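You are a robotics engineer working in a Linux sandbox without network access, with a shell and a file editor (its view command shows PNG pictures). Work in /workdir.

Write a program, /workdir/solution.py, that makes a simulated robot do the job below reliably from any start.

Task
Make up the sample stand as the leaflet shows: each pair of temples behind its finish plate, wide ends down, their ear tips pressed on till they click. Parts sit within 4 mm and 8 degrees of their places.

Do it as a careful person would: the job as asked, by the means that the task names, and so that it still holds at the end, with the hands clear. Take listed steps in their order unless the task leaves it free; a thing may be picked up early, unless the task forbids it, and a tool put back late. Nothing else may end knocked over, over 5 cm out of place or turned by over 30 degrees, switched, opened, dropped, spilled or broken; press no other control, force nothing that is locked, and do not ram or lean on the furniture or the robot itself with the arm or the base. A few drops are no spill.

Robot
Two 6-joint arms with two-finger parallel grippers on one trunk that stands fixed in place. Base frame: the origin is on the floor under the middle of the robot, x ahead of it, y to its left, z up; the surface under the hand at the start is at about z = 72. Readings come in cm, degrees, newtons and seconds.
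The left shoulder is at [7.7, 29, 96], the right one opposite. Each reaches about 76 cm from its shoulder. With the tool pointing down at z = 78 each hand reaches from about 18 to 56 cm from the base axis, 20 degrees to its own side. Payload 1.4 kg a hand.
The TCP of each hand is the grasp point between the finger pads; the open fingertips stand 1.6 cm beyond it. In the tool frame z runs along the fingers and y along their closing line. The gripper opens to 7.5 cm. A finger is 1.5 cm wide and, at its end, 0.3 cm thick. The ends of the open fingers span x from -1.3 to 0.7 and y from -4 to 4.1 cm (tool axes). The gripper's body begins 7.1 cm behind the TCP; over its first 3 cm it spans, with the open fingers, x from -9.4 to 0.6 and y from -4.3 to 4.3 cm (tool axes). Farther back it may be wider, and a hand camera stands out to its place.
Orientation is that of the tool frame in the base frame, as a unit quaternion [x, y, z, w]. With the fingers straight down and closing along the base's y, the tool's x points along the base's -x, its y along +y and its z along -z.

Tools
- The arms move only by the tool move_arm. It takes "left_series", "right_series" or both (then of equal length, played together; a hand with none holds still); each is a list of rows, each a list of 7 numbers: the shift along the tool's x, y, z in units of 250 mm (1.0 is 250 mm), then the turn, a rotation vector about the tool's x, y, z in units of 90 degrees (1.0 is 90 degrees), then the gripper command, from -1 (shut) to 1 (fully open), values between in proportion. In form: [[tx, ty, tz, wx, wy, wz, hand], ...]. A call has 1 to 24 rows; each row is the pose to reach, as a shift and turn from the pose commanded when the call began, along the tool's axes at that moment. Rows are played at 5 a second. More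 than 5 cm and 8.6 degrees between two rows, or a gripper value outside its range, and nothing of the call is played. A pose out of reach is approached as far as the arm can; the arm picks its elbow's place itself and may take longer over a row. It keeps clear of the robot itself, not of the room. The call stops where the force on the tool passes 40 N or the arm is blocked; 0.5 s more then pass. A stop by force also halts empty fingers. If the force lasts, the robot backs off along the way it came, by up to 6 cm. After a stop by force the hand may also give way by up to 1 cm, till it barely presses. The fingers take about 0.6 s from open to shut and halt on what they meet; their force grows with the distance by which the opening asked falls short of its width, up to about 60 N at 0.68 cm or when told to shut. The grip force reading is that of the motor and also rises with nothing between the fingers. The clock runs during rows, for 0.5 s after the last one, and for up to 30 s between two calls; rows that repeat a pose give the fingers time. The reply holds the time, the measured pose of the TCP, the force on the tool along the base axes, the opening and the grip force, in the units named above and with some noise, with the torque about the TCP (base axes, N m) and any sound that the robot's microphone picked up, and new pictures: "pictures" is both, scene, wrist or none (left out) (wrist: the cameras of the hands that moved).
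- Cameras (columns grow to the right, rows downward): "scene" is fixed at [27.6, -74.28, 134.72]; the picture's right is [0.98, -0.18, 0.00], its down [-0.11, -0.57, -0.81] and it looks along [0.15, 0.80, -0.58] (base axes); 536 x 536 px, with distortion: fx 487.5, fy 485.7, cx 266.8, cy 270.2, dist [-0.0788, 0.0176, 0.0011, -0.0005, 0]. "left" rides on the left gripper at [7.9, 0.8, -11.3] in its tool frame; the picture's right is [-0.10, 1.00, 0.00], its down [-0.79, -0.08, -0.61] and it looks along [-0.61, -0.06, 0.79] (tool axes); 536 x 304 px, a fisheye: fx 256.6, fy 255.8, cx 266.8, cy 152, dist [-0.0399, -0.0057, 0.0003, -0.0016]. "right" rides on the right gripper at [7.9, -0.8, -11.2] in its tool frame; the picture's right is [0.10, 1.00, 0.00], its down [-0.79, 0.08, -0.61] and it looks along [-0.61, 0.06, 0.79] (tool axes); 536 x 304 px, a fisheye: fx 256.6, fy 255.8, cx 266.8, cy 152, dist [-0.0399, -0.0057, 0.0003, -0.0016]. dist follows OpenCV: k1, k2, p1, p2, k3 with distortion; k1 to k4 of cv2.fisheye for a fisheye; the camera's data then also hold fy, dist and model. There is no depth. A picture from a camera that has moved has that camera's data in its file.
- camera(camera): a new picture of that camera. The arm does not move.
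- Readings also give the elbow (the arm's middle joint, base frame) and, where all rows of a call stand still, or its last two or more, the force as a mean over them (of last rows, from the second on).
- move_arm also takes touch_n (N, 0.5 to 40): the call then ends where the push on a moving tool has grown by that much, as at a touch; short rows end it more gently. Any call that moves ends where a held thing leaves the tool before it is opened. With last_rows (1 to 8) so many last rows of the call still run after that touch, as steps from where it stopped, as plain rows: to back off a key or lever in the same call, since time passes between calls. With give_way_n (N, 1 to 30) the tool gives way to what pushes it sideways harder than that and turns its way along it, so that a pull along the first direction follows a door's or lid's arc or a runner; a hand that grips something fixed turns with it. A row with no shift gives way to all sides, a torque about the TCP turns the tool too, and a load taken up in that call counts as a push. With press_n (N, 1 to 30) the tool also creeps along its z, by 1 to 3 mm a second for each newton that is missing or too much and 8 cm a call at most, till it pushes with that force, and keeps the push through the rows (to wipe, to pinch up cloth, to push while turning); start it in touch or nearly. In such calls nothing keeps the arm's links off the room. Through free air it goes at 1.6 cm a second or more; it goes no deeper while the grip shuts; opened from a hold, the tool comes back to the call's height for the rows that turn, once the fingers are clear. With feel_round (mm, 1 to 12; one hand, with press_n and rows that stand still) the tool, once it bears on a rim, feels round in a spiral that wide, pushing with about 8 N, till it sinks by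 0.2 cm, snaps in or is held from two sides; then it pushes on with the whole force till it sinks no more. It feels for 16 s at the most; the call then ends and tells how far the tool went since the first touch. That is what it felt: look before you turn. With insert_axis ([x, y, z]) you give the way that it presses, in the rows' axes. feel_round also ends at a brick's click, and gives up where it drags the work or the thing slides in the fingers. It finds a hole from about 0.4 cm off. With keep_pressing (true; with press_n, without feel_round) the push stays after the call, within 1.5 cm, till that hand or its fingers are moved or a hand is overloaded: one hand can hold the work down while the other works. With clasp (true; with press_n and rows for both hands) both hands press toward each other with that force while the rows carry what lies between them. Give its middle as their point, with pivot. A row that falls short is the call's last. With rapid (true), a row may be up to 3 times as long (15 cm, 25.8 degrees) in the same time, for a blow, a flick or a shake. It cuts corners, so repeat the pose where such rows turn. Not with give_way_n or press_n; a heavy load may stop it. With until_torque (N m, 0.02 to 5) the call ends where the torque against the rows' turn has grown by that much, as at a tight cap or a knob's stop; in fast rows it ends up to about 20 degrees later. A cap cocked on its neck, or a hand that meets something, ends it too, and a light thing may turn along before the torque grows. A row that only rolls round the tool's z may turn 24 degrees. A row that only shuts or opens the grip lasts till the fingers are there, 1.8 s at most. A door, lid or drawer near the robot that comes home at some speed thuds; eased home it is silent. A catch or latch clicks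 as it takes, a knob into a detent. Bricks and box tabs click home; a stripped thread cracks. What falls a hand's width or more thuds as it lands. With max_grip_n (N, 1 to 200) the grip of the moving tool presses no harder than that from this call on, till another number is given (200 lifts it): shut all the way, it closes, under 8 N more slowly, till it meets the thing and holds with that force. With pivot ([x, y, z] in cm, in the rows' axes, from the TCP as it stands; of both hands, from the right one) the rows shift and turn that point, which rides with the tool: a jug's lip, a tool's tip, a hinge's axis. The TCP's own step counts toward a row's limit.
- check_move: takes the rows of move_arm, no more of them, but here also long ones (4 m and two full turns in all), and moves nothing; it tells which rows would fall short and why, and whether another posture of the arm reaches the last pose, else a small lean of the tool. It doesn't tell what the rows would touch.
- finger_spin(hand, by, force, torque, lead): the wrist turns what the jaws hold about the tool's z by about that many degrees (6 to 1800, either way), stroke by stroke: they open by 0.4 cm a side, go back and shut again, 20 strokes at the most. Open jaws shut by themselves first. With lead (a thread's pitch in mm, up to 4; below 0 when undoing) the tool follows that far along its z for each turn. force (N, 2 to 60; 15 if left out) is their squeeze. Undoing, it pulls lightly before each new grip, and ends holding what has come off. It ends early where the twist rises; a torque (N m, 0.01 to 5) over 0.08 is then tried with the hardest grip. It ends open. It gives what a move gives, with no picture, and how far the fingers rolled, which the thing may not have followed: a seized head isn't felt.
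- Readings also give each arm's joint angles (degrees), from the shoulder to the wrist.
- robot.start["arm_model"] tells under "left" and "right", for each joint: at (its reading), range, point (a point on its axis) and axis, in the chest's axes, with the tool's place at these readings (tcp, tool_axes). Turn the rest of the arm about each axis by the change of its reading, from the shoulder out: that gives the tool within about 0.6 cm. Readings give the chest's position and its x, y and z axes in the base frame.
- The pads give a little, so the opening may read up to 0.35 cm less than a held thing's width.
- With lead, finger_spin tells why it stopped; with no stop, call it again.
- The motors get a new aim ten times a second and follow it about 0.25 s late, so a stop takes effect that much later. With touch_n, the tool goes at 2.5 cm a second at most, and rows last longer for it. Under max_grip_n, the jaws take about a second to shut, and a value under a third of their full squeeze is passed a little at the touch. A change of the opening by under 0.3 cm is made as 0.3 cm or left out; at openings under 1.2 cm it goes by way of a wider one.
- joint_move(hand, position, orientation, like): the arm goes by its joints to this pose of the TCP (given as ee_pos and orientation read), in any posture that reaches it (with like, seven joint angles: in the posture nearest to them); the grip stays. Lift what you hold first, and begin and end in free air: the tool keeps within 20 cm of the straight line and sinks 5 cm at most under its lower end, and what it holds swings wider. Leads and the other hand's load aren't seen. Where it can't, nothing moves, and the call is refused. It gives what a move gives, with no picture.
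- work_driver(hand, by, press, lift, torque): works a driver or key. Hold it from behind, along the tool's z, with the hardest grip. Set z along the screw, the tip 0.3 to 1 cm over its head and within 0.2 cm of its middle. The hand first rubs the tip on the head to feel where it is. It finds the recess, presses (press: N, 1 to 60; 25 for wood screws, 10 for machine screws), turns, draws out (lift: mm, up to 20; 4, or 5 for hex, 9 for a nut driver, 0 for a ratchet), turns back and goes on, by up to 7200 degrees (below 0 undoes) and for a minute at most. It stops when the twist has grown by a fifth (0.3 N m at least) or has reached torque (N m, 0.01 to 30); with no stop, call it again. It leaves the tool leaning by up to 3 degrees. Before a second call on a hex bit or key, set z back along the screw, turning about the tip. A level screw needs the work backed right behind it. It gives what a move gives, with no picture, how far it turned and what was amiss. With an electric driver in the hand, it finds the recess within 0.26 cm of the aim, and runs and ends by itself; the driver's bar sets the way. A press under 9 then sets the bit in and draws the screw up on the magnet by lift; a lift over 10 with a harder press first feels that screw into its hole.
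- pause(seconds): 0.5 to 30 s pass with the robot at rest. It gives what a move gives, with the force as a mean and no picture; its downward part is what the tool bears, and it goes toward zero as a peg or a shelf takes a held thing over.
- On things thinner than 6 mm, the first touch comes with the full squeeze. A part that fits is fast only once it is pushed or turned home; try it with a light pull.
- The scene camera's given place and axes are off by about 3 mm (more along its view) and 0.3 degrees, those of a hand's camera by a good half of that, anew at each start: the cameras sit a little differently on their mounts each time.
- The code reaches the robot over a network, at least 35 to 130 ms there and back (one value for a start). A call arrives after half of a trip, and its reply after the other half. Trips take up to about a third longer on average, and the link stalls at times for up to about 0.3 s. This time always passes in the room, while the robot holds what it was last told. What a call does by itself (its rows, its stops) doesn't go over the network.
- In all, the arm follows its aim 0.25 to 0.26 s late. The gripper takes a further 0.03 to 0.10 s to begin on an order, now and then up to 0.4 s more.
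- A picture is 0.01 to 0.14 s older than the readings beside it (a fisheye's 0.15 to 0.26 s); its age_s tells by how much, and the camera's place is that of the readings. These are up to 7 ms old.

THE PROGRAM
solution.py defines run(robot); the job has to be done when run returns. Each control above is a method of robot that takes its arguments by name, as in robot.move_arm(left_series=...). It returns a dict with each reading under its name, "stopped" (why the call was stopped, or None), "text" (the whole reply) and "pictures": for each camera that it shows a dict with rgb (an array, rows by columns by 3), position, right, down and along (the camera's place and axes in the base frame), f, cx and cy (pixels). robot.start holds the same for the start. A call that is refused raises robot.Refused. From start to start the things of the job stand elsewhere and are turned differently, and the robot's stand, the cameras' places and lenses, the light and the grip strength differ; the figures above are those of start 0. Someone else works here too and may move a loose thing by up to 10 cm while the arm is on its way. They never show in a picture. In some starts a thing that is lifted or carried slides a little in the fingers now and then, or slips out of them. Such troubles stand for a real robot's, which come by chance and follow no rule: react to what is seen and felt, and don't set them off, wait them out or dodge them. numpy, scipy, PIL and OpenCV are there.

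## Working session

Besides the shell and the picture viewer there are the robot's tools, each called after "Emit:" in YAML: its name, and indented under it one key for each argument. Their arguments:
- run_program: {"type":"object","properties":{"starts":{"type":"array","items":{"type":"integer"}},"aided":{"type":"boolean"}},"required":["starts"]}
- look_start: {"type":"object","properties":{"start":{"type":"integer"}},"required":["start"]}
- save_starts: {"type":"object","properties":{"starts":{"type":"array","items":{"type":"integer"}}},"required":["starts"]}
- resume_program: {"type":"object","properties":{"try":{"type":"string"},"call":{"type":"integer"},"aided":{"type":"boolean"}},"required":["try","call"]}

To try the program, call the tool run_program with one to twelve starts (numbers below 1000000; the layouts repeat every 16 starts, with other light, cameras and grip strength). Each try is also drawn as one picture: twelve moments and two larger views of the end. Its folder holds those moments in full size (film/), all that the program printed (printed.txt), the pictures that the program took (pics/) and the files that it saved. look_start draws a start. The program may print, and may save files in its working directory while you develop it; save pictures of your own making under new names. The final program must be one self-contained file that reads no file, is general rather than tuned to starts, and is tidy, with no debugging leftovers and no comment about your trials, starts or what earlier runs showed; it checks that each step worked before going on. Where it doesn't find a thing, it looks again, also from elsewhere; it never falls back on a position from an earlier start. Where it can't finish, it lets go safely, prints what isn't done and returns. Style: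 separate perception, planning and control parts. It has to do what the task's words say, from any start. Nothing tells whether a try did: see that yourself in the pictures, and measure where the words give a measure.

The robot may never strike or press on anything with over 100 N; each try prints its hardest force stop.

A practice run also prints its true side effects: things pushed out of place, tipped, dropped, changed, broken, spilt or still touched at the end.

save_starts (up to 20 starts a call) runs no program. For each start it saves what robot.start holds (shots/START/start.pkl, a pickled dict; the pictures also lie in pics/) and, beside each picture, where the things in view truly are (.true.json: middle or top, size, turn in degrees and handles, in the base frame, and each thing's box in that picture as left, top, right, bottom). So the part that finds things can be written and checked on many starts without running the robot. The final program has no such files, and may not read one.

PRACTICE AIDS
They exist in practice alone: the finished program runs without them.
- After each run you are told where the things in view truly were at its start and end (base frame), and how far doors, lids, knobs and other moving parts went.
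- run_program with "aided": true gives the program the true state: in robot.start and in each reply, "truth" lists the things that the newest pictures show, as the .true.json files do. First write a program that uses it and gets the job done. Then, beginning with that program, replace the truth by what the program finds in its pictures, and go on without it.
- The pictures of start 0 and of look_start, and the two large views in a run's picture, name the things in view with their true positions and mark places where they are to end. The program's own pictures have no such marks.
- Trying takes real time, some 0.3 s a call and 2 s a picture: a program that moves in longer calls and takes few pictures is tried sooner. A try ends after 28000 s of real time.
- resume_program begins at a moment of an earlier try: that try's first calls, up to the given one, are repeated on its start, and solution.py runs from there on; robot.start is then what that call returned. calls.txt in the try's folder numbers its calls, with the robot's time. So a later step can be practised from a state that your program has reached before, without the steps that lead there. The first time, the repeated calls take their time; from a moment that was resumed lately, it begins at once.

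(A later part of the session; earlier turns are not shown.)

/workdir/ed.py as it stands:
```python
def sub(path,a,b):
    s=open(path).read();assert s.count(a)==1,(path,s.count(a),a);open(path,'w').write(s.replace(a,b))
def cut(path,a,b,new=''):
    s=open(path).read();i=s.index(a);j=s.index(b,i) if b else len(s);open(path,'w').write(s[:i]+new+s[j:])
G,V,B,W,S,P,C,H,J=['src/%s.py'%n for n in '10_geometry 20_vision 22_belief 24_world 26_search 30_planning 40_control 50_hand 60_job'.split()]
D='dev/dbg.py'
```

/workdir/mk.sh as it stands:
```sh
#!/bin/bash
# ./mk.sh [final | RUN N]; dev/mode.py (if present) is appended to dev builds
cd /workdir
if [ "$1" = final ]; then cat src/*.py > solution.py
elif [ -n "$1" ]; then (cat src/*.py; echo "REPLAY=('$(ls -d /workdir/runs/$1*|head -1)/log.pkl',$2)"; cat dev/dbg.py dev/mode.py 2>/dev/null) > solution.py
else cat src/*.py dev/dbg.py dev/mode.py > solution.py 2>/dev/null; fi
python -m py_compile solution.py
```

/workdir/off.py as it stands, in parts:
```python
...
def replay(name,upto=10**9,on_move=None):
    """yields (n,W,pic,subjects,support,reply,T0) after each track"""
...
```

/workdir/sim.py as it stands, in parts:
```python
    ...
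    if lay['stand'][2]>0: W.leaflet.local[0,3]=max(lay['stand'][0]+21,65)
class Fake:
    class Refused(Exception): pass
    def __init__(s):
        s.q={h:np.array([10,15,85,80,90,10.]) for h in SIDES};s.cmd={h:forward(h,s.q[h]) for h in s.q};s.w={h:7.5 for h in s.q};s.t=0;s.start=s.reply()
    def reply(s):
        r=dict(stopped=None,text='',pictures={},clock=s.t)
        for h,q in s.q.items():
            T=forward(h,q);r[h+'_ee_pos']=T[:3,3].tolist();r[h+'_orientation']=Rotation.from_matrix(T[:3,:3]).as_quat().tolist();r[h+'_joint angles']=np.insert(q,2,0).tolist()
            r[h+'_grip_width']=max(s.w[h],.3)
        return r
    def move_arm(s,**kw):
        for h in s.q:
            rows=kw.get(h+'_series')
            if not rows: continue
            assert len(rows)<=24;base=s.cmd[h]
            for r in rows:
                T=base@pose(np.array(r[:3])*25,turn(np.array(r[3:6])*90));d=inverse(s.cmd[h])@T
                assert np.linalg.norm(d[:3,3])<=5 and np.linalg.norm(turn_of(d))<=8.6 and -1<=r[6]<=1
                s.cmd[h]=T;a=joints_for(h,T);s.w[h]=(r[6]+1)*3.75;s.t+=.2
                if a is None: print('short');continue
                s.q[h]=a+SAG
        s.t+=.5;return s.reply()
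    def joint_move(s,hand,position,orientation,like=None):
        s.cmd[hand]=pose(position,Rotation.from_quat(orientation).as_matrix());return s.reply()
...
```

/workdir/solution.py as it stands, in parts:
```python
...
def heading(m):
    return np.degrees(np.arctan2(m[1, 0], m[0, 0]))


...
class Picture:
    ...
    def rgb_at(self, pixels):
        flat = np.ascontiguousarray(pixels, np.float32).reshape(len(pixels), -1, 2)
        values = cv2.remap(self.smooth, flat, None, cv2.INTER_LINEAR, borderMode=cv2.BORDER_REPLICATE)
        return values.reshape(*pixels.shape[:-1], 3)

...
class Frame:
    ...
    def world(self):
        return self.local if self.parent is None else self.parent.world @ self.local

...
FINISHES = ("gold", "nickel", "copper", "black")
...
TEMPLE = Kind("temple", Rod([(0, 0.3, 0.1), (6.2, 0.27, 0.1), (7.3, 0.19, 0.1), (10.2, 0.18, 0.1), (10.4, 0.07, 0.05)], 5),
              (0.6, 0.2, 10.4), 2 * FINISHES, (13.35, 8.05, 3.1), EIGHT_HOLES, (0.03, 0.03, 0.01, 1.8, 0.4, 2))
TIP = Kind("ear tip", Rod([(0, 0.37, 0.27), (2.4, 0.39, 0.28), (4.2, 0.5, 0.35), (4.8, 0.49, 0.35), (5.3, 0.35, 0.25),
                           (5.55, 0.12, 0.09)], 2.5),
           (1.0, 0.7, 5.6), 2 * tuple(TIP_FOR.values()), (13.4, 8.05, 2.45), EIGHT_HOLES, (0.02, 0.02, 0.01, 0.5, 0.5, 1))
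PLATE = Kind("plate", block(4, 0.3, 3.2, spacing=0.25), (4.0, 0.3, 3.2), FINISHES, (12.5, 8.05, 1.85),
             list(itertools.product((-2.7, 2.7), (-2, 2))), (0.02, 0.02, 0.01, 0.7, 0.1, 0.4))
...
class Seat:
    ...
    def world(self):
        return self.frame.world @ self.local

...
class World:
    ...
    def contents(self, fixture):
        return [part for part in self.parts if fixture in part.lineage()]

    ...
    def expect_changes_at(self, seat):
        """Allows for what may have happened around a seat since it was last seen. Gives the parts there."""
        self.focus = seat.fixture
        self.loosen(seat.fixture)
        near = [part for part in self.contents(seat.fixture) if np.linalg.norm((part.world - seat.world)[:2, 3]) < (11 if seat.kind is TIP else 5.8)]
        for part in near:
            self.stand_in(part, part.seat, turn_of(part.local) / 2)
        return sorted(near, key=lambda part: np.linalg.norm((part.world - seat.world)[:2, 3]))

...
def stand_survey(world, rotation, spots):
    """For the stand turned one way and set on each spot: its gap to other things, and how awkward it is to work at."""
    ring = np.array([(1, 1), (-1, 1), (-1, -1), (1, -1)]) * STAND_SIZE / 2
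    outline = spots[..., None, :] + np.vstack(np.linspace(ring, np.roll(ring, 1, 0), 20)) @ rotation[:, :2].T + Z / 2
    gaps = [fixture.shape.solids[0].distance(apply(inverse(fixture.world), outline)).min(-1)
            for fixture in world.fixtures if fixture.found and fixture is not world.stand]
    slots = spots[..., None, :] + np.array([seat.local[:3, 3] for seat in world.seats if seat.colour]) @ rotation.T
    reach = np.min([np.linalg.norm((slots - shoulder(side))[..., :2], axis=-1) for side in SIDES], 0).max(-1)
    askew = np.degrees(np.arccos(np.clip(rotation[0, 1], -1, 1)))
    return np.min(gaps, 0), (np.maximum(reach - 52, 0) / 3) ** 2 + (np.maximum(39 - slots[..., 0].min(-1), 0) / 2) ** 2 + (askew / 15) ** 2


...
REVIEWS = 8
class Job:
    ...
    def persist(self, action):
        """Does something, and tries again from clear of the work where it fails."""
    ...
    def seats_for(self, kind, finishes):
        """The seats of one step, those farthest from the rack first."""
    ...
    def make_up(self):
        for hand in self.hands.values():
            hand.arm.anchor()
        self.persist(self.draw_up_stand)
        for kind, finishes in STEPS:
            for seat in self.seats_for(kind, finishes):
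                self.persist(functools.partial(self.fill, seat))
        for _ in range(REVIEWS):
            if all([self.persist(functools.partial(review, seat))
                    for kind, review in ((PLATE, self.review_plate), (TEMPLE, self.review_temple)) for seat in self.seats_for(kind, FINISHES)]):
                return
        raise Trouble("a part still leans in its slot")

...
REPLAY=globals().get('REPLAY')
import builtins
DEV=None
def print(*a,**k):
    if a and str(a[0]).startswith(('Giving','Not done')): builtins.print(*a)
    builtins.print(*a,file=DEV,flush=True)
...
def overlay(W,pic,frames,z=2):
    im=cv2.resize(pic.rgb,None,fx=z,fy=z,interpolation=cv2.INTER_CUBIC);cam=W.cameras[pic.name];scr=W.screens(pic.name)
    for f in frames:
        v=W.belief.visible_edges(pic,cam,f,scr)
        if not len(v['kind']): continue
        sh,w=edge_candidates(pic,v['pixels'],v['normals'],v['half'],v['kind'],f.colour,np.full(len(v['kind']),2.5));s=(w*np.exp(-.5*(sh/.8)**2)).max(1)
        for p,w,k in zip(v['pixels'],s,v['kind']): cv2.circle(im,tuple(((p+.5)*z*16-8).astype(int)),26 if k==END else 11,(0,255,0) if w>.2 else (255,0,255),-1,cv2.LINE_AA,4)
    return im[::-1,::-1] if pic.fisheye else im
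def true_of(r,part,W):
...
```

```bash
cd /workdir; cp -r src dev/src_041; cat src/10_geometry.py src/26_search.py
```

```text
"""Makes up the sample stand: temples, then ear tips, then finish plates.

Lengths are in cm, angles in degrees, poses are 4 x 4 matrices in the base frame.
"""
import contextlib
import functools
import itertools

import cv2
import numpy as np
from scipy.ndimage import grey_erosion
from scipy.optimize import linear_sum_assignment
from scipy.spatial import ConvexHull
from scipy.spatial.distance import cdist
from scipy.spatial.transform import Rotation

# ======================================================================================
# Geometry and kinematics
# ======================================================================================

X, Y, Z = np.eye(3)
SIDES = ("left", "right")
OTHER = {"left": "right", "right": "left"}
MIRROR = {"left": -1, "right": 1}
JOINT_RANGE = np.array([[-148, 173], [-88, 118], [24, 175], [-88, 88], [2, 178], [-118, 118]], float)
UPPER_ARM = 26.4
FOREARM = np.array([24.5, 0, 6.0])
WRIST_LINK = 7.4
WRIST_TO_TCP = np.array([-4.4, 0, -16.63])
POINTING_DOWN = np.diag([-1.0, 1, -1])


def unit(v):
    return v / (np.linalg.norm(v, axis=-1, keepdims=True) + 1e-12)


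def about(axis, degrees):
    """Rotation matrix about coordinate axis 0, 1 or 2."""
    c, s = np.cos(np.radians(degrees)), np.sin(np.radians(degrees))
    i, j = (axis + 1) % 3, (axis + 2) % 3
    m = np.eye(3)
    m[i, i], m[i, j], m[j, i], m[j, j] = c, -s, s, c
    return m


def turn(vector):
    return cv2.Rodrigues(np.radians(np.asarray(vector, float)))[0]


def turn_of(matrix):
    return Rotation.from_matrix(matrix[:3, :3]).as_rotvec(degrees=True)


def pose(position=(0, 0, 0), rotation=None):
    m = np.eye(4)
    m[:3, 3] = position
    if rotation is not None:
        m[:3, :3] = rotation
    return m


HALF_TURN = pose(rotation=about(2, 180))


def inverse(m):
    return pose(-m[:3, 3] @ m[:3, :3], m[:3, :3].T)


def apply(m, points):
    return np.asarray(points, float) @ m[:3, :3].T + m[:3, 3]


def raised(m, height):
    return pose(height * Z) @ m


def heading(m):
    return np.degrees(np.arctan2(m[1, 0], m[0, 0]))


def corners(low, high):
    return np.array(list(itertools.product(*zip(low, high))), float)


def shoulder(side):
    return np.array([6, -30.0 * MIRROR[side], 96])


def chain(side, q):
    """The tool's pose, and a point on and the direction of each joint's axis."""
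    s = MIRROR[side]
    r1 = about(2, s * q[0])
    r2 = r1 @ about(1, q[1])
    r3 = r2 @ about(1, q[2] - 90)
    r4 = r3 @ about(1, q[3] - 90)
    r6 = r4 @ about(0, -s * (q[4] - 90)) @ about(2, -s * q[5])
    base = shoulder(side)
    upper = base + 2 * r1[:, 0]
    elbow = upper + UPPER_ARM * r2[:, 2]
    fore = elbow + r3 @ FOREARM
    wrist = fore - WRIST_LINK * r4[:, 2]
    tool = pose(wrist + r6 @ WRIST_TO_TCP, r6 @ POINTING_DOWN)
    axes = [s * Z, r1[:, 1], r1[:, 1], r1[:, 1], -s * r4[:, 0], -s * r6[:, 2]]
    return tool, np.array([base, upper, elbow, fore, wrist, wrist]), np.array(axes)


def forward(side, q):
    return chain(side, q)[0]


def jacobian(side, q, point):
    """Shift (cm) of a point of the tool, and the tool's turn, for a degree at each joint."""
    _, points, axes = chain(side, q)
    return np.vstack([np.radians(np.cross(axes, point - points)).T, axes.T])


def joints_for(side, tool):
    """Joint angles that give this pose of the tool, or None beyond the arm's length."""
    s = MIRROR[side]
    r6 = tool[:3, :3] @ POINTING_DOWN
    wrist = tool[:3, 3] - r6 @ WRIST_TO_TCP - shoulder(side)
    swing = np.degrees(np.arctan2(wrist[1], wrist[0]))
    m = about(2, -swing) @ r6
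    lean = np.arctan2(m[0, 2], m[2, 2])
    out = np.hypot(wrist[0], wrist[1]) + WRIST_LINK * np.sin(lean) - 2
    up = wrist[2] + WRIST_LINK * np.cos(lean)
    fore = np.linalg.norm(FOREARM)
    cosine = (out ** 2 + up ** 2 - UPPER_ARM ** 2 - fore ** 2) / (2 * UPPER_ARM * fore)
    if abs(cosine) > 1:
        return None
    bend = np.arccos(cosine)
    q2 = np.degrees(np.arctan2(out, up) - np.arctan2(fore * np.sin(bend), UPPER_ARM + fore * cosine))
    q3 = np.degrees(bend + np.arctan2(FOREARM[2], FOREARM[0]))
    q5 = 90 + s * np.degrees(np.arcsin(np.clip(m[1, 2], -1, 1)))
    q6 = -s * np.degrees(np.arctan2(m[1, 0], m[1, 1]))
    return np.array([s * swing, q2, q3, np.degrees(lean) - q2 - q3 + 180, q5, q6])


def joint_room(q):
    """Degrees left to the nearest joint limit."""
    return -np.inf if q is None else min((q - JOINT_RANGE[:, 0]).min(), (JOINT_RANGE[:, 1] - q).min())


def gripper_pieces(opening):
    """The gripper as convex pieces (their corners) in the tool frame."""
    pieces = []
    for s in (1, -1):
        def ring(back, z, thickness):
            return [(x, s * (opening / 2 + y), z) for x in (back, 0.6) for y in (0, thickness)]
        rings = [ring(-0.55, 1.6, 0.28), ring(-2.9, -0.7, 0.68), ring(-5.3, -3, 1.56),
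                 ring(-9.7, -4.6, 2.2) + ring(-9.7, -6, 2.5)]
        pieces += [np.array(a + b) for a, b in zip(rings, rings[1:])]
    return pieces + [corners((-10, -4.3, -8.3), (0.6, 4.3, -6)), corners((-7.4, -3, -20), (-1.4, 3, -8.3)),
                     corners((6.4, -2.4, -13.5), (9.6, 2.4, -9.8)), corners((-2, -1.5, -13), (7, 1.5, -11))]


# ======================================================================================
# Perception: searching the table
# ======================================================================================

CELL = 0.35
TABLE_GRID = np.stack(np.meshgrid(np.arange(12, 100, CELL), np.arange(-48, 54, CELL), [TABLE], indexing="ij"), -1)[:, :, 0]


class TopView:
    """A picture laid out over the table, at any height."""

    def __init__(self, world, picture, sought):
        self.world, self.picture = world, picture
        clear = np.ones(picture.rgb.shape[:2], np.uint8)
        back = inverse(world.cameras[picture.name].world)
        for owner, place, solids, _ in world.screens(picture.name):
            for solid in [] if owner is sought or owner in world.parts else solids:
                points = apply(back @ place, solid.filling)
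                ahead = points[unit(points)[:, 2] > 0.3]
                if len(ahead):
                    cv2.fillConvexPoly(clear, cv2.convexHull(picture.project(ahead).astype(np.int32)), 0)
        self.clear = cv2.erode(clear, np.ones((3, 3)))

    def evidence(self, height, measure):
        """A measure of the colours seen at a height; not a number where they are hidden."""
        pixels = self.world.pixels(self.picture, TABLE_GRID + height * Z).astype(np.float32)
        shown = self.picture.inside(pixels) & (cv2.remap(self.clear, pixels, None, cv2.INTER_NEAREST) > 0)
        return np.where(shown, measure(self.picture.at(pixels)), np.nan).astype(np.float32)

    def colour(self, height, name):
        return self.evidence(height, lambda colours: likeness(colours, name))


def patch(length, depth, y=0):
    """Points that fill a rectangle."""
    return np.reshape(np.stack(np.meshgrid(np.arange(-length / 2, length / 2 + 0.01, CELL / 2),
                                           y + np.arange(-depth / 2, depth / 2 + 0.01, CELL / 2)), -1), (-1, 2))


def border(length, depth, width):
    """Points around a rectangle."""
    points = patch(length + 2 * width, depth + 2 * width)
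    return points[(np.abs(points) > (length / 2 + 0.2, depth / 2 + 0.2)).any(1)]


def stand_clues(view):
    """Clues are a map of evidence, points of the thing at which to take its mean, and a weight."""
    tan = np.minimum(view.colour(0.4, "tan"), view.colour(LOWER_TIER, "tan"))
    return [(np.nan_to_num(tan, nan=0.4), patch(*STAND_SIZE), 1), (np.nan_to_num(tan), border(*STAND_SIZE, 2), -1)]


def leaflet_clues(view):
    clues = []
    for height in (1.0, 7.0):
        white = np.nan_to_num(view.colour(height, "white"), nan=0.3)
        clues += [(white, patch(41, 1.2, 0.58 * height), 0.5), (white, patch(46, 1, 0.58 * height)[[0, 4, -5, -1]], -0.15)]
    return clues + [(np.nan_to_num(view.colour(0, "grey")) - np.nan_to_num(view.colour(0, "white")), patch(42, 1.5, -1.3), 0.4)]


def rack_clues(view, kind, parts):
    length, depth, height = kind.rack_size
    light = np.nan_to_num(view.evidence(height, lambda c: np.clip(c[..., 0], -0.1, 0.3) / 0.3 * likeness(c, "grey")))
    clues = [(light, patch(length, depth), 0.4), (light, border(length, depth, 1.2), -0.4)]
    heights = np.linspace(height + 0.7, min(RACK_FLOOR + kind.length - 0.4, 8), 5)
    columns = []
    for name in set(kind.colours):
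        column = np.mean([np.nan_to_num(view.colour(z, name)) for z in heights], 0)
        columns.append(cv2.dilate(column - cv2.blur(column, (9, 9)), np.ones((3, 3) if kind is TEMPLE else (1, 1))))
    footprint = patch(kind.width - 0.6, 0) if kind is PLATE else np.zeros((1, 2))
    if parts:
        clues.append((np.max(columns, 0), np.vstack([footprint + part.seat.local[:2, 3] for part in parts]),
                      1.5 * len(parts) / len(kind.holes)))
    return clues


def best_places(clues, headings, count):
    """The likeliest poses on the table."""
    best, heading_of = np.full(TABLE_GRID.shape[:2], -np.inf), np.zeros(TABLE_GRID.shape[:2])
    for angle in headings:
        score = 0
        for evidence, points, weight in clues:
            cells = np.round(points @ about(2, angle)[:2, :2].T / CELL).astype(int)
            reach = np.abs(cells).max(0)
            kernel = np.zeros(2 * reach + 1, np.float32)
            np.add.at(kernel, tuple((cells + reach).T), weight / len(cells))
            score = score + cv2.filter2D(evidence, -1, kernel, borderType=cv2.BORDER_CONSTANT)
        heading_of[score > best] = angle
        best = np.maximum(best, score)
    places = []
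    for _ in range(count):
        cell = np.unravel_index(np.argmax(best), best.shape)
        places.append(pose(TABLE_GRID[cell], about(2, heading_of[cell])))
        best[np.linalg.norm(TABLE_GRID - TABLE_GRID[cell], axis=2) < 1.8] = -np.inf
    return places


def candidates(world, picture, fixture):
    """Poses that a fixture may have, going by the colours in one picture."""
    view = TopView(world, picture, fixture)
    if fixture is world.leaflet:
        return best_places(leaflet_clues(view), range(-135, -44, 3), 2)
    clues = stand_clues(view) if fixture is world.stand else rack_clues(view, fixture.kind, world.contents(fixture))
    sectors, count = (1, 1) if fixture is world.stand else (4, 2)
    places = [place for headings in np.split(np.arange(-180, 0, 3), sectors) for place in best_places(clues, headings, count)]
    if fixture is world.stand and not fixture.known:
        return places + [place @ HALF_TURN for place in places]
    if fixture.known:
        return [place if place[:3, 0] @ fixture.world[:3, 0] > 0 else place @ HALF_TURN for place in places]
    return places


def colour_fit(world, picture, part):
    """How well each of its kind's colours fits a part in its rack; None if it is hidden."""
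    kind = part.kind
    heights = np.linspace(part.seat.depth + 0.35, min(part.seat.depth + 4, kind.length - 0.2), 12)
    spread = (-1.7, 0, 1.7) if kind is PLATE else (0,)
    points = apply(part.world, [(x, 0, z) for x in spread for z in heights])
    points = points[world.in_sight(picture, points, 0.12, [part, part.parent])]
    if len(points) < 4:
        return None
    colours = world.colours_at(picture, points)
    return {name: likeness(colours, name).mean() for name in kind.colours}


def name_colours(world, picture, rack):
    """Deals out the colours among the parts in a rack so that they fit best. Tells whether that left no doubt."""
    parts = world.contents(rack)
    names = [part.colour for part in parts]
    fits = [colour_fit(world, picture, part) or dict.fromkeys(names, 0.1) for part in parts]
    table = np.reshape([[fit[name] for name in names] for fit in fits], (len(parts), len(parts)))
    for part, index in zip(parts, linear_sum_assignment(table, maximize=True)[1]):
        part.colour = names[index]
    doubtful = [fit[part.colour] < max(0.35, *fit.values()) for part, fit in zip(parts, fits)]
    return sum(doubtful) <= 1


def colour_agreement(world, picture, rack):
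    """For each part in view in a rack, how well its colour fits."""
    fits = [(part, colour_fit(world, picture, part)) for part in world.contents(rack)]
    return [fit[part.colour] for part, fit in fits if fit]


def slot_darkness(world, picture):
    """How much darker the stand is at its plate slots than at the same places on the other tier."""
    shades = []
    for y, z in ((-ROW, LOWER_TIER), (ROW, UPPER_TIER)):
        points = apply(world.stand.world, [(x + step, y, z) for x in COLUMN.values() for step in (-0.7, 0, 0.7)])
        points = points[world.in_sight(picture, points, 0.03, [world.stand])]
        across = [world.colours_at(picture, points + step * world.stand.world[:3, 1])[:, 0] for step in np.arange(-0.6, 0.7, 0.15)]
        shades.append(np.mean(np.max(across, 0) - np.min(across, 0)) if len(points) else 0)
    return shades[0] - shades[1]


def fit_from(world, picture, fixture, place):
    """Takes a fixture to be seen at about this pose and fits it. Gives its support."""
    belief, camera = world.belief, world.cameras[picture.name]
    if not fixture.found:
        fixture.local, fixture.found = place, True
        belief.forget(fixture, (8, 8, 0, 0, 0, 15))
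    half = fixture.shape.solids[0].points[:, 0].max()
    ends = np.repeat([(-half, 0, 0), (half, 0, 0)], 2, 0)
    sight = unit(apply(place, ends[::2]) - camera.world[:3, 3])
    level = unit(np.cross(sight, Z))
    across = np.stack([level, np.cross(sight, level)], 1).reshape(4, 3)
    gaps = ((apply(place, ends) - apply(fixture.world, ends)) * across).sum(1)
    belief.observe(belief.sensitivity(fixture, camera, apply(fixture.world, ends), across), gaps, 0.3 + 0.07 * half)
    return world.fit(picture, [fixture], (30, 10, 3)).get(fixture)


def conviction(world, picture, fixture, support):
    """How well a fitted fixture agrees with the picture; from 1 on it counts as found."""
    if fixture is world.leaflet:
        return min(support.mean / 0.6, support.count / 55)
    if not support.pinned or np.linalg.norm((fixture.world - world.cameras[picture.name].world)[:3, 3]) > 58:
        return 0
    if fixture is world.stand:
        shown = support.mean > 0.5 and support.count > 200
        return shown * (support.mean / 0.5 if fixture.known else slot_darkness(world, picture) / 0.15)
    if not fixture.known:
        name_colours(world, picture, fixture)
    colours = np.mean(colour_agreement(world, picture, fixture) or [0 if world.contents(fixture) else 0.7])
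    return (support.count > 100 and colours >= 0.6) * support.mean * colours / 0.33


def locate(world, picture, fixture):
    """Searches a picture for a fixture. Tells whether it was found."""
    belief = world.belief
    before = best = belief.snapshot()
    bar = 1
    for place in candidates(world, picture, fixture):
        support = fit_from(world, picture, fixture, place)
        score = conviction(world, picture, fixture, support) if support else 0
        if score > bar:
            best, bar = belief.snapshot(), score
        belief.restore(before)
    belief.restore(best)
    return bar > 1
```

```bash
cd /workdir && cat src/20_vision.py; ./mk.sh final; python -m pyflakes solution.py 2>&1 | head; awk 'length>140' solution.py | wc -l; python - <<'E'
import ast,re
s=open('/workdir/solution.py').read();t=ast.parse(s)
names=[n.name for n in ast.walk(t) if isinstance(n,(ast.FunctionDef,ast.ClassDef))]+[x.id for n in t.body if isinstance(n,ast.Assign) for tt in n.targets for x in ast.walk(tt) if isinstance(x,ast.Name)]
names+=[a.asname or a.name for n in t.body if isinstance(n,(ast.Import,ast.ImportFrom)) for a in n.names]
print([n for n in set(names) if len(re.findall(r'\b'+n+r'\b',s))<2])
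E
```

```text
# ======================================================================================
# Perception: pictures, shapes and their edges
# ======================================================================================

CAMERA_MOUNT = {"left": pose((7.90, 0.77, -11.24), turn((-28.46, -31.38, 91.79))),
                "right": pose((7.90, -0.77, -11.22), turn((-30.58, -27.73, 81.12)))}
OPPONENTS = np.array([[1 / 3, 1, 0], [1 / 3, -1, -1], [1 / 3, 0, 1]], np.float32)


class Picture:
    """A picture with its lens. Colours are given as logarithms: brightness, redness and blueness."""

    def __init__(self, name, data):
        self.name = name
        self.rgb = np.asarray(data["rgb"])
        u, _, v = np.linalg.svd(np.column_stack([data["right"], data["down"], data["along"]]))
        self.stated_pose = pose(data["position"], u @ v)
        self.focal = np.array([data["f"], data["fy"]])
        self.centre = np.array([data["cx"], data["cy"]])
        self.distortion = np.array(data["dist"])
        self.fisheye = data["model"] == "fisheye"
        self.smooth = cv2.GaussianBlur(self.rgb.astype(np.float32), (0, 0), 0.55)
        self.grey = np.array([4.6, 0, 0])

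    def project(self, points):
        """Pixels of points given in the camera's frame."""
        k = self.distortion
        if self.fisheye:
            radius = np.hypot(points[..., 0], points[..., 1]) + 1e-9
            angle = np.minimum(np.arctan2(radius, points[..., 2]), 1.4)
            plane = points[..., :2] * (angle * np.polyval([*k[::-1], 1], angle ** 2) / radius)[..., None]
        else:
            x, y = np.moveaxis(np.clip(points[..., :2] / np.maximum(points[..., 2:], 1e-3), -2, 2), -1, 0)
            r2 = x * x + y * y
            gain = 1 + r2 * (k[0] + r2 * (k[1] + r2 * k[4]))
            plane = np.stack([x * gain + 2 * k[2] * x * y + k[3] * (r2 + 2 * x * x),
                              y * gain + 2 * k[3] * x * y + k[2] * (r2 + 2 * y * y)], -1)
        return plane * self.focal + self.centre

    def inside(self, pixels, margin=3):
        size = np.array(self.rgb.shape[1::-1])
        within = ((pixels >= margin) & (pixels <= size - 1 - margin)).all(-1)
        if self.fisheye:
            within &= np.linalg.norm(pixels - self.centre, axis=-1) < 1.01 * self.focal[0] - margin
        return within

    def rgb_at(self, pixels):
        flat = np.ascontiguousarray(pixels, np.float32).reshape(len(pixels), -1, 2)
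        values = cv2.remap(self.smooth, flat, None, cv2.INTER_LINEAR, borderMode=cv2.BORDER_REPLICATE)
        return values.reshape(*pixels.shape[:-1], 3)

    def colours_of(self, rgb):
        """Colours relative to the table's grey."""
        colours = np.log(rgb + 18) @ OPPONENTS
        colours[..., 0] = np.log(rgb @ OPPONENTS[:, 0] + 18)
        return colours - self.grey.astype(np.float32)

    def at(self, pixels):
        return self.colours_of(self.rgb_at(pixels))


CREASE, OUTLINE, SHAFT, END, DASH = range(5)
EDGE = np.dtype([("point", float, 3), ("along", float, 3), ("outward", float, 3), ("half", float), ("kind", int)])


def edges_of(point, along, outward, half, kind):
    edges = np.zeros(len(point), EDGE)
    edges["point"], edges["along"], edges["outward"] = point, along, outward
    edges["half"], edges["kind"] = half, kind
    return edges


class Solid:
    """A convex piece, for hiding and for clearance."""

    def __init__(self, points):
        hull = ConvexHull(points)
        self.points = hull.points[hull.vertices]
        self.planes = np.unique(hull.equations.round(5), axis=0)
        self.filling = np.array([(a + b) / 2 for a, b in itertools.combinations_with_replacement(self.points, 2)])

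    def distance(self, points):
        """Never more than the true distance; below zero inside."""
        return (points @ self.planes[:, :3].T + self.planes[:, 3]).max(-1)

    def hides(self, eye, points, margin):
        start = self.planes[:, :3] @ eye + self.planes[:, 3] - margin
        slope = (points - eye) @ self.planes[:, :3].T
        crossing = -start / np.where(np.abs(slope) < 1e-9, 1e-9, slope)
        enters = np.where(slope < 0, crossing, 0).max(1)
        leaves = np.where(slope >= 0, crossing, 1).min(1)
        return np.maximum(enters, 0) < np.minimum(leaves, 1)


class Prism:
    """A y-z outline (counter-clockwise) drawn along x. Its pieces are the corners of each convex part."""

    def __init__(self, outline, length, pieces=None, spacing=0.35, padding=0):
        ring = np.array([(0, y, z) for y, z in outline], float)
        normals = unit(np.cross(np.roll(ring, -1, 0) - ring, X))
        half = X * length / 2
        self.solids = [Solid(np.vstack([ring[piece] - half, ring[piece] + half])) for piece in pieces or [slice(None)]]
        lines, surface = [], []
        for i, (a, b) in enumerate(zip(ring, np.roll(ring, -1, 0))):
            lines += [(a - half, a + half, normals[i - 1], normals[i]),
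                      (a - half, b - half, -X, normals[i]), (a + half, b + half, X, normals[i])]
            rows, columns = (2 + int(span / (2.5 * spacing)) for span in (np.linalg.norm(b - a), length))
            if normals[i, 2] > -0.5:
                surface += [np.linspace(p - half, p + half, columns) for p in np.linspace(a, b, rows)]
        self.spheres = np.pad(np.vstack(surface), ((0, 0), (0, 1)), constant_values=padding)
        rows = []
        for a, b, first, second in lines:
            count = max(1, int(np.linalg.norm(b - a) / spacing))
            rows += [(a + (b - a) * (k + 0.5) / count, unit(b - a), first, second) for k in range(count)]
        self.samples = np.array(rows)

    def edges(self, eye):
        point, along, first, second = np.moveaxis(self.samples, 1, 0)
        sight = unit(eye - point)
        facing = np.column_stack([(sight * first).sum(1), (sight * second).sum(1)])
        kind = np.where(facing.min(1) > 0, CREASE, OUTLINE)
        return edges_of(point, along, first + second, 0, kind)[facing.max(1) > 0]


def block(length, depth, height, foot=0.0, spacing=0.35):
    back = depth / 2
    return Prism([(-back, foot), (back, foot), (back, height), (-back, height)], length, spacing=spacing)


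class Rod:
    """A slim part along z, given by rows of height, half width and half thickness."""

    def __init__(self, sections, squareness):
        self.sections = np.array(sections, float)
        angle = np.radians(np.arange(0, 360, 15))
        ring = np.column_stack([np.cos(angle), np.sin(angle)])
        self.ring = np.sign(ring) * np.abs(ring) ** (2 / squareness)
        self.points = np.array([(a * x, b * y, z) for z, a, b in sections for x, y in self.ring])
        self.solids = [Solid(corners(self.points.min(0), self.points.max(0)))]
        z, half = self.sections.T[:2]
        heights = np.linspace(0.2, z[-1] - 0.3, int(z[-1] / 0.5))
        self.spheres = np.column_stack([heights[:, None] * Z, np.interp(heights, z, half)])

    def edges(self, eye):
        z, a, b = self.sections.T
        heights = np.arange(0.3, z[-1] - 0.45, 0.25)
        across = unit(np.cross(Z, eye))
        radii = np.column_stack([np.interp(heights, z, a), np.interp(heights, z, b)])
        half = ((radii * across[:2]) @ self.ring.T).max(1)
        found = [edges_of(heights[:, None] * Z, Z, across, half, SHAFT)]
        for height, way, width in ((0, -Z, half[0]), (z[-1], Z, half[-1])):
            outward = unit(np.cross(np.cross(height * Z - eye, way), height * Z - eye))
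            point = self.points[np.argmax(self.points @ outward)]
            found.append(edges_of([point - (point @ across) * across], across, outward, width, END))
        return np.concatenate(found)


class Dashes:
    """Short slots along x in a top. Each shows as a dark dash near its front rim, and gives two edges: across and along."""

    solids = []

    def __init__(self, middles):
        self.middles = np.reshape(middles, (-1, 3))

    def edges(self, eye):
        across = unit(np.cross(self.middles - eye, X))
        sight = self.middles - 0.11 * np.sign(across[:, 2:]) * across - eye
        points = eye + sight * (self.middles - eye)[:, 2:] / sight[:, 2:]
        return np.column_stack([edges_of(points, X, across, 0, DASH), edges_of(points, across, X, 0.4, DASH)]).ravel()


class OpenFingers:
    """The outline of the fully open fingers, as their own camera sees it."""

    solids = []

    def __init__(self):
        inner = [(-0.55, 3.72, 1.6), (-5.3, 4.12, -3)]
        outer = [(0.6, 4.02, 1.6), (0.6, 4.2, 0.3), (0.6, 4.5, -0.9), (0.6, 5.31, -3)]
        found = []
        for side, (line, way) in itertools.product((1, -1), ((inner, -1), (outer, 1))):
            line = np.array(line) * (1, side, 1)
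            for a, b in zip(line, line[1:]):
                points = np.linspace(a, b, int(np.linalg.norm(b - a) / 0.25))[1:]
                found.append(edges_of(points, unit(b - a), way * side * Y, 0, OUTLINE))
        self.outline = np.concatenate(found)

    def edges(self, eye):
        return self.outline


# Shades of each colour: brightness, redness and blueness against the table's grey, then the spread of each.
# Metal also mirrors the stand, and pales in glare.
COLOURS = {
    "grey": [(0.3, 0, 0, 0.6, 0.07, 0.07)],
    "white": [(0.75, 0.02, 0, 0.22, 0.07, 0.07)],
    "tan": [(0.1, 0.14, -0.19, 0.6, 0.06, 0.08)],
    "gold": [(0.1, 0.23, -0.66, 0.5, 0.08, 0.2), (0.9, 0.02, -0.4, 0.2, 0.07, 0.17)],
    "nickel": [(0.35, 0.03, -0.01, 0.5, 0.05, 0.05), (0.3, 0.1, -0.12, 0.15, 0.03, 0.03)],
    "copper": [(-0.05, 0.54, -0.32, 0.5, 0.15, 0.12), (0.75, 0.3, -0.28, 0.2, 0.12, 0.1)],
    "black": [(-0.95, 0.03, 0.05, 0.33, 0.08, 0.08)],
    "brown": [(-0.45, 0.43, -0.2, 0.42, 0.14, 0.13)],
    "blue": [(-0.1, -0.36, 0.6, 0.5, 0.15, 0.16)],
    "green": [(-0.4, -0.68, -0.37, 0.45, 0.22, 0.13)],
    "red": [(-0.15, 1.08, -0.02, 0.45, 0.2, 0.1)],
}


def likeness(colours, name):
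    """From 0 to 1: how well colours fit the named one."""
    if name not in COLOURS:
        return np.ones(colours.shape[:-1])
    misfit = np.min([(((colours - shade[:3]) / shade[3:]) ** 2).sum(-1) for shade in COLOURS[name]], 0)
    return 1 / (1 + misfit ** 2 / 25)


PROFILE_STEP = 0.5
CANDIDATES = 4


def edge_candidates(picture, pixels, normals, half, kind, colour, reach):
    """Searches along each normal. Gives the shifts (pixels) of the likeliest edges and their worth."""
    pad = 14
    shifts = np.arange(-np.ceil(reach.max()) - pad, np.ceil(reach.max()) + pad + 0.1, PROFILE_STEP)
    tangents = normals[:, ::-1] * (1, -1)
    line = pixels[:, None] + shifts[:, None] * normals[:, None]

    def beside(distance):
        return picture.rgb_at(line + (distance * tangents)[:, None])

    def moved(values, distance):
        steps = np.round(np.broadcast_to(distance, len(values)) / PROFILE_STEP).astype(int)
        index = np.clip(np.arange(len(shifts)) + steps[:, None], 0, len(shifts) - 1)
        return values[np.arange(len(values))[:, None], index]

    smear = np.where(kind == END, 0.3 * half, 1.2)[:, None]
    rgb = (beside(-smear) + beside(0 * smear) + beside(smear)) / 3
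    profile = picture.colours_of(rgb)
    change = moved(profile, -1) - moved(profile, 1)
    strength = np.linalg.norm(change, axis=2)
    slope = np.linalg.norm((moved(rgb, -1) - moved(rgb, 1)) @ OPPONENTS, axis=2)  # logarithms would shift edges to the dark
    alike = likeness(profile, colour)
    if (kind >= SHAFT).any():
        width = np.maximum(half, 1.2)
        rising, falling = -moved(change, -width), moved(change, width)
        closed = (unit(rising) * unit(falling)).sum(2)
        flanks = np.stack([profile - picture.colours_of(beside(way * (half + 2.5)[:, None])) for way in (1, -1)])
        ridge = np.linalg.norm(flanks, axis=3).min(0)
        within, beyond = (sum(moved(ridge, way * d) for d in (1.5, 3, 4.5)) / 3 for way in (-1, 1))
        shaft = (kind == SHAFT)[:, None]
        ground = (moved(rgb, -half - 2) + moved(rgb, half + 2)) / 2
        cover = np.clip(np.tanh(0.85 * half), 0.45, 1)[:, None, None]  # blur mixes a thin shaft with its ground
        unmixed = likeness(picture.colours_of(np.maximum(ground + (rgb - ground) / cover, 0).astype(np.float32)), colour)
        trust = np.where(shaft, np.maximum(alike, unmixed) * np.clip(1.2 + closed, 0.2, 1),
                         moved(alike, -2.5) * np.clip(1.3 - 1.3 * beyond / (within + 1e-3), 0, 1))
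        strength, slope = (np.where(shaft, np.sqrt(moved(one, -width) * moved(one, width)), one) for one in (strength, slope))
    else:
        trust = np.maximum(moved(alike, -2), moved(alike, -1.5))
        if colour == "grey":
            differs = np.where(change[..., 0] > 0, 1, 0.5) * (0.3 + 0.7 * moved(alike, 2))
        else:
            differs = np.where(moved(alike, 2.5) <= trust, 1, 0.4)
        trust = trust * np.where((kind == OUTLINE)[:, None], differs, 0.7)
    before, after = moved(slope, -PROFILE_STEP), moved(slope, PROFILE_STEP)
    peak = (slope >= before) & (slope > after) & (np.abs(shifts) <= reach[:, None])
    worth = peak * trust * strength ** 2 / (strength ** 2 + 0.06 ** 2)
    exact = shifts + PROFILE_STEP * np.clip((before - after) / (2 * (before - 2 * slope + after) - 1e-9), -1, 1)
    best = np.argsort(-worth, axis=1)[:, :CANDIDATES]
    return np.take_along_axis(exact, best, 1), np.take_along_axis(worth, best, 1)


def dash_candidates(picture, pixels, normals, half, kind, colour, reach):
    """Searches around each dark dash. Gives the same as edge_candidates."""
    shifts, worth = np.zeros((2, len(pixels), CANDIDATES))
    for first in range(0, len(pixels), 2):
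        pair = slice(first, first + 2)
        length = int(half[first + 1] / PROFILE_STEP) + 1
        sizes = (reach[pair] / PROFILE_STEP).astype(int)
        steps = np.meshgrid(*(np.arange(-size, size + 1) for size in sizes + (6, length + 6)), indexing="ij")
        grid = PROFILE_STEP * np.stack(steps, -1)
        light = picture.at(pixels[first] + grid @ normals[pair])[..., 0]
        dark = np.minimum(light[:-12], light[12:]) - light[6:-6]
        inner, outer = (cv2.blur(dark, (width, 1)) for width in (2 * length + 1, 5))
        beyond = np.maximum(np.roll(outer, length + 4, 1), np.roll(outer, -length - 4, 1))
        response = (inner - np.maximum(beyond, 0))[:, length + 6:-length - 6]
        peaks = np.maximum(response, 0) * (response == cv2.dilate(response, np.ones((5, 5))))
        best = np.argsort(-peaks, axis=None)[:CANDIDATES]
        shifts[pair] = grid[6:-6, length + 6:-length - 6].reshape(-1, 2)[best].T
        worth[pair] = peaks.flat[best] ** 2 / (peaks.flat[best] ** 2 + 0.04 ** 2)
    return shifts, worth


def best_shift(model, shifts, worth, noise, random):
    """Finds z, a priori standard normal, for which model @ z meets the most candidates.

    Gives z and the weight that each edge has in it.
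    """
    def votes(z, blur):
        gaps = shifts - (z @ model.T)[..., None]
        return worth * np.exp(-0.5 * (gaps / blur) ** 2)

    def score(z, blur):
        return (votes(z, blur).max(-1) / noise ** 2).sum(-1) - 0.5 * (z ** 2).sum(-1)

    size = model.shape[1]
    spread = np.sqrt((model ** 2).sum(1).mean())
    blurs = np.geomspace(max(0.3 * spread, 1.2), 0.6, 7)
    starts = np.zeros((1, size))
    if spread > 1:
        trials = 1.3 * random.standard_normal((int(min(1500, 150 * spread)), size))
        scores = np.concatenate([score(batch, blurs[0]) for batch in np.array_split(trials, 10)])
        starts = np.vstack([starts, trials[np.argsort(-scores)[:12]]])
    z = starts
    for blur in np.repeat(blurs, 2):
        vote = votes(z, blur)
        total = vote.sum(-1) + 1e-12
        weight = total / (total + 0.25) / noise ** 2 / max(1, blur) ** 2
        aim = (vote * shifts).sum(-1) / total
        normal = np.eye(size) + (model.T * weight[:, None]) @ model
        z = np.linalg.solve(normal, ((weight * aim) @ model)[..., None])[..., 0]
    best = np.argmax(score(z, 0.8))
    return z[best], weight[best], votes(z[best], 0.8).max(-1)

python3.13: No module named pyflakes
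2
['heading']
```

```bash
cd /workdir && cat > /tmp/e.py <<'E'
from ed import *
sub(G,'''def heading(m):
    return np.degrees(np.arctan2(m[1, 0], m[0, 0]))


''','')
sub(D,'import builtins\n','import builtins\ndef heading(m): return np.degrees(np.arctan2(m[1,0],m[0,0]))\n')
sub(D,'return im[::-1,::-1] if pic.fisheye else im','return im[::-1,::-1]')
sub('sim.py','class Fake:','def heading(m): return np.degrees(np.arctan2(m[1,0],m[0,0]))\nclass Fake:')
sub(V,'''        self.fisheye = data["model"] == "fisheye"
''','')
sub(V,'"""A picture with its lens. Colours','"""A hand camera\'s picture with its fisheye lens. Colours')
cut(V,'        k = self.distortion\n','    def rgb_at(','''        radius = np.hypot(points[..., 0], points[..., 1]) + 1e-9
        angle = np.minimum(np.arctan2(radius, points[..., 2]), 1.4)
        plane = points[..., :2] * (angle * np.polyval([*self.distortion[::-1], 1], angle ** 2) / radius)[..., None]
        return plane * self.focal + self.centre

    def inside(self, pixels, margin=3):
        size = np.array(self.rgb.shape[1::-1])
        in_circle = np.linalg.norm(pixels - self.centre, axis=-1) < 1.01 * self.focal[0] - margin
        return in_circle & ((pixels >= margin) & (pixels <= size - 1 - margin)).all(-1)

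''')
sub(J,'''        for _ in range(REVIEWS):
            if all([self.persist(functools.partial(review, seat))
                    for kind, review in ((PLATE, self.review_plate), (TEMPLE, self.review_temple)) for seat in self.seats_for(kind, FINISHES)]):
                return''','''        reviews = [functools.partial(self.review_plate, seat) for seat in self.seats_for(PLATE, FINISHES)]
        reviews += [functools.partial(self.review_temple, seat) for seat in self.seats_for(TEMPLE, FINISHES)]
        for _ in range(REVIEWS):
            if all([self.persist(review) for review in reviews]):
                return''')
sub(W,'''        near = [part for part in self.contents(seat.fixture) if np.linalg.norm((part.world - seat.world)[:2, 3]) < (11 if seat.kind is TIP else 5.8)]
''','''        radius = 11 if seat.kind is TIP else 5.8
        near = [part for part in self.contents(seat.fixture) if np.linalg.norm((part.world - seat.world)[:2, 3]) < radius]
''')
sub(P,'''    return np.min(gaps, 0), (np.maximum(reach - 52, 0) / 3) ** 2 + (np.maximum(39 - slots[..., 0].min(-1), 0) / 2) ** 2 + (askew / 15) ** 2
''','''    too_far, too_near = np.maximum(reach - 52, 0), np.maximum(39 - slots[..., 0].min(-1), 0)
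    return np.min(gaps, 0), (too_far / 3) ** 2 + (too_near / 2) ** 2 + (askew / 15) ** 2
''')
E
PYTHONPATH=. python /tmp/e.py && ./mk.sh final && awk 'length>130' solution.py | cut -c1-150; (timeout 280 python sim.py 3 | cut -c1-150 &) ; cat > t72.py <<'E'
from off import *
k=0
for n,W,pic,subj,r,last,T0 in replay('041_start55',70):
    k+=1
print(k,W.stand.world[:3,3])
E
python t72.py; sed -i 's/REVIEWS=int(os.environ.get(.LEAN.,0))/REVIEWS=1/' sim.py; timeout 280 python sim.py 11 | cut -c1-150
```

```text
        self.racks = {kind: Fixture(belief, kind.name + " rack", block(*kind.rack_size, foot=0.04), "grey", kind) for kind in KINDS}
        return fixtures + [part for part in self.parts if part.kind is not TEMPLE and part.parent in fixtures and part.parent.known]
        across = [world.colours_at(picture, points + step * world.stand.world[:3, 1])[:, 0] for step in np.arange(-0.6, 0.7, 0.15)]
                step = world.joints_to(side, pose(place[:3, 3] + retreat * inward, turn(lean * np.cross(Z, inward)) @ place[:3, :3]))
            cost = distance / 25 / np.clip(crossing, 0.01, 0.75) + 5 * (abs(level @ row) - 0.72) ** 2 + elevation / 150 + travel / 250
11 [61.22  1.33 72.  ]
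FAIL a part still leans in its slot
3 cpu 54 sim 709 niL90/32/4:1.4|75 niL90/28/2:1.5|72 goL90/28/2:1.4|78 goL90/24/2:1.5|75 blL90/52/5:1.8|67 blL90/40/4:3.5|57 coL90/40/5:1.3|72 coL90/3
11 cpu 75 sim 789 niL90/32/4:1.5|76 niL90/24/2:1.5|73 goL90/20/2:1.3|79 goL90/20/2:1.5|88 blR180/48/5:2.8|82 blL90/52/5:3.3|55 coL90/44/5:1.8|65 coL90
```

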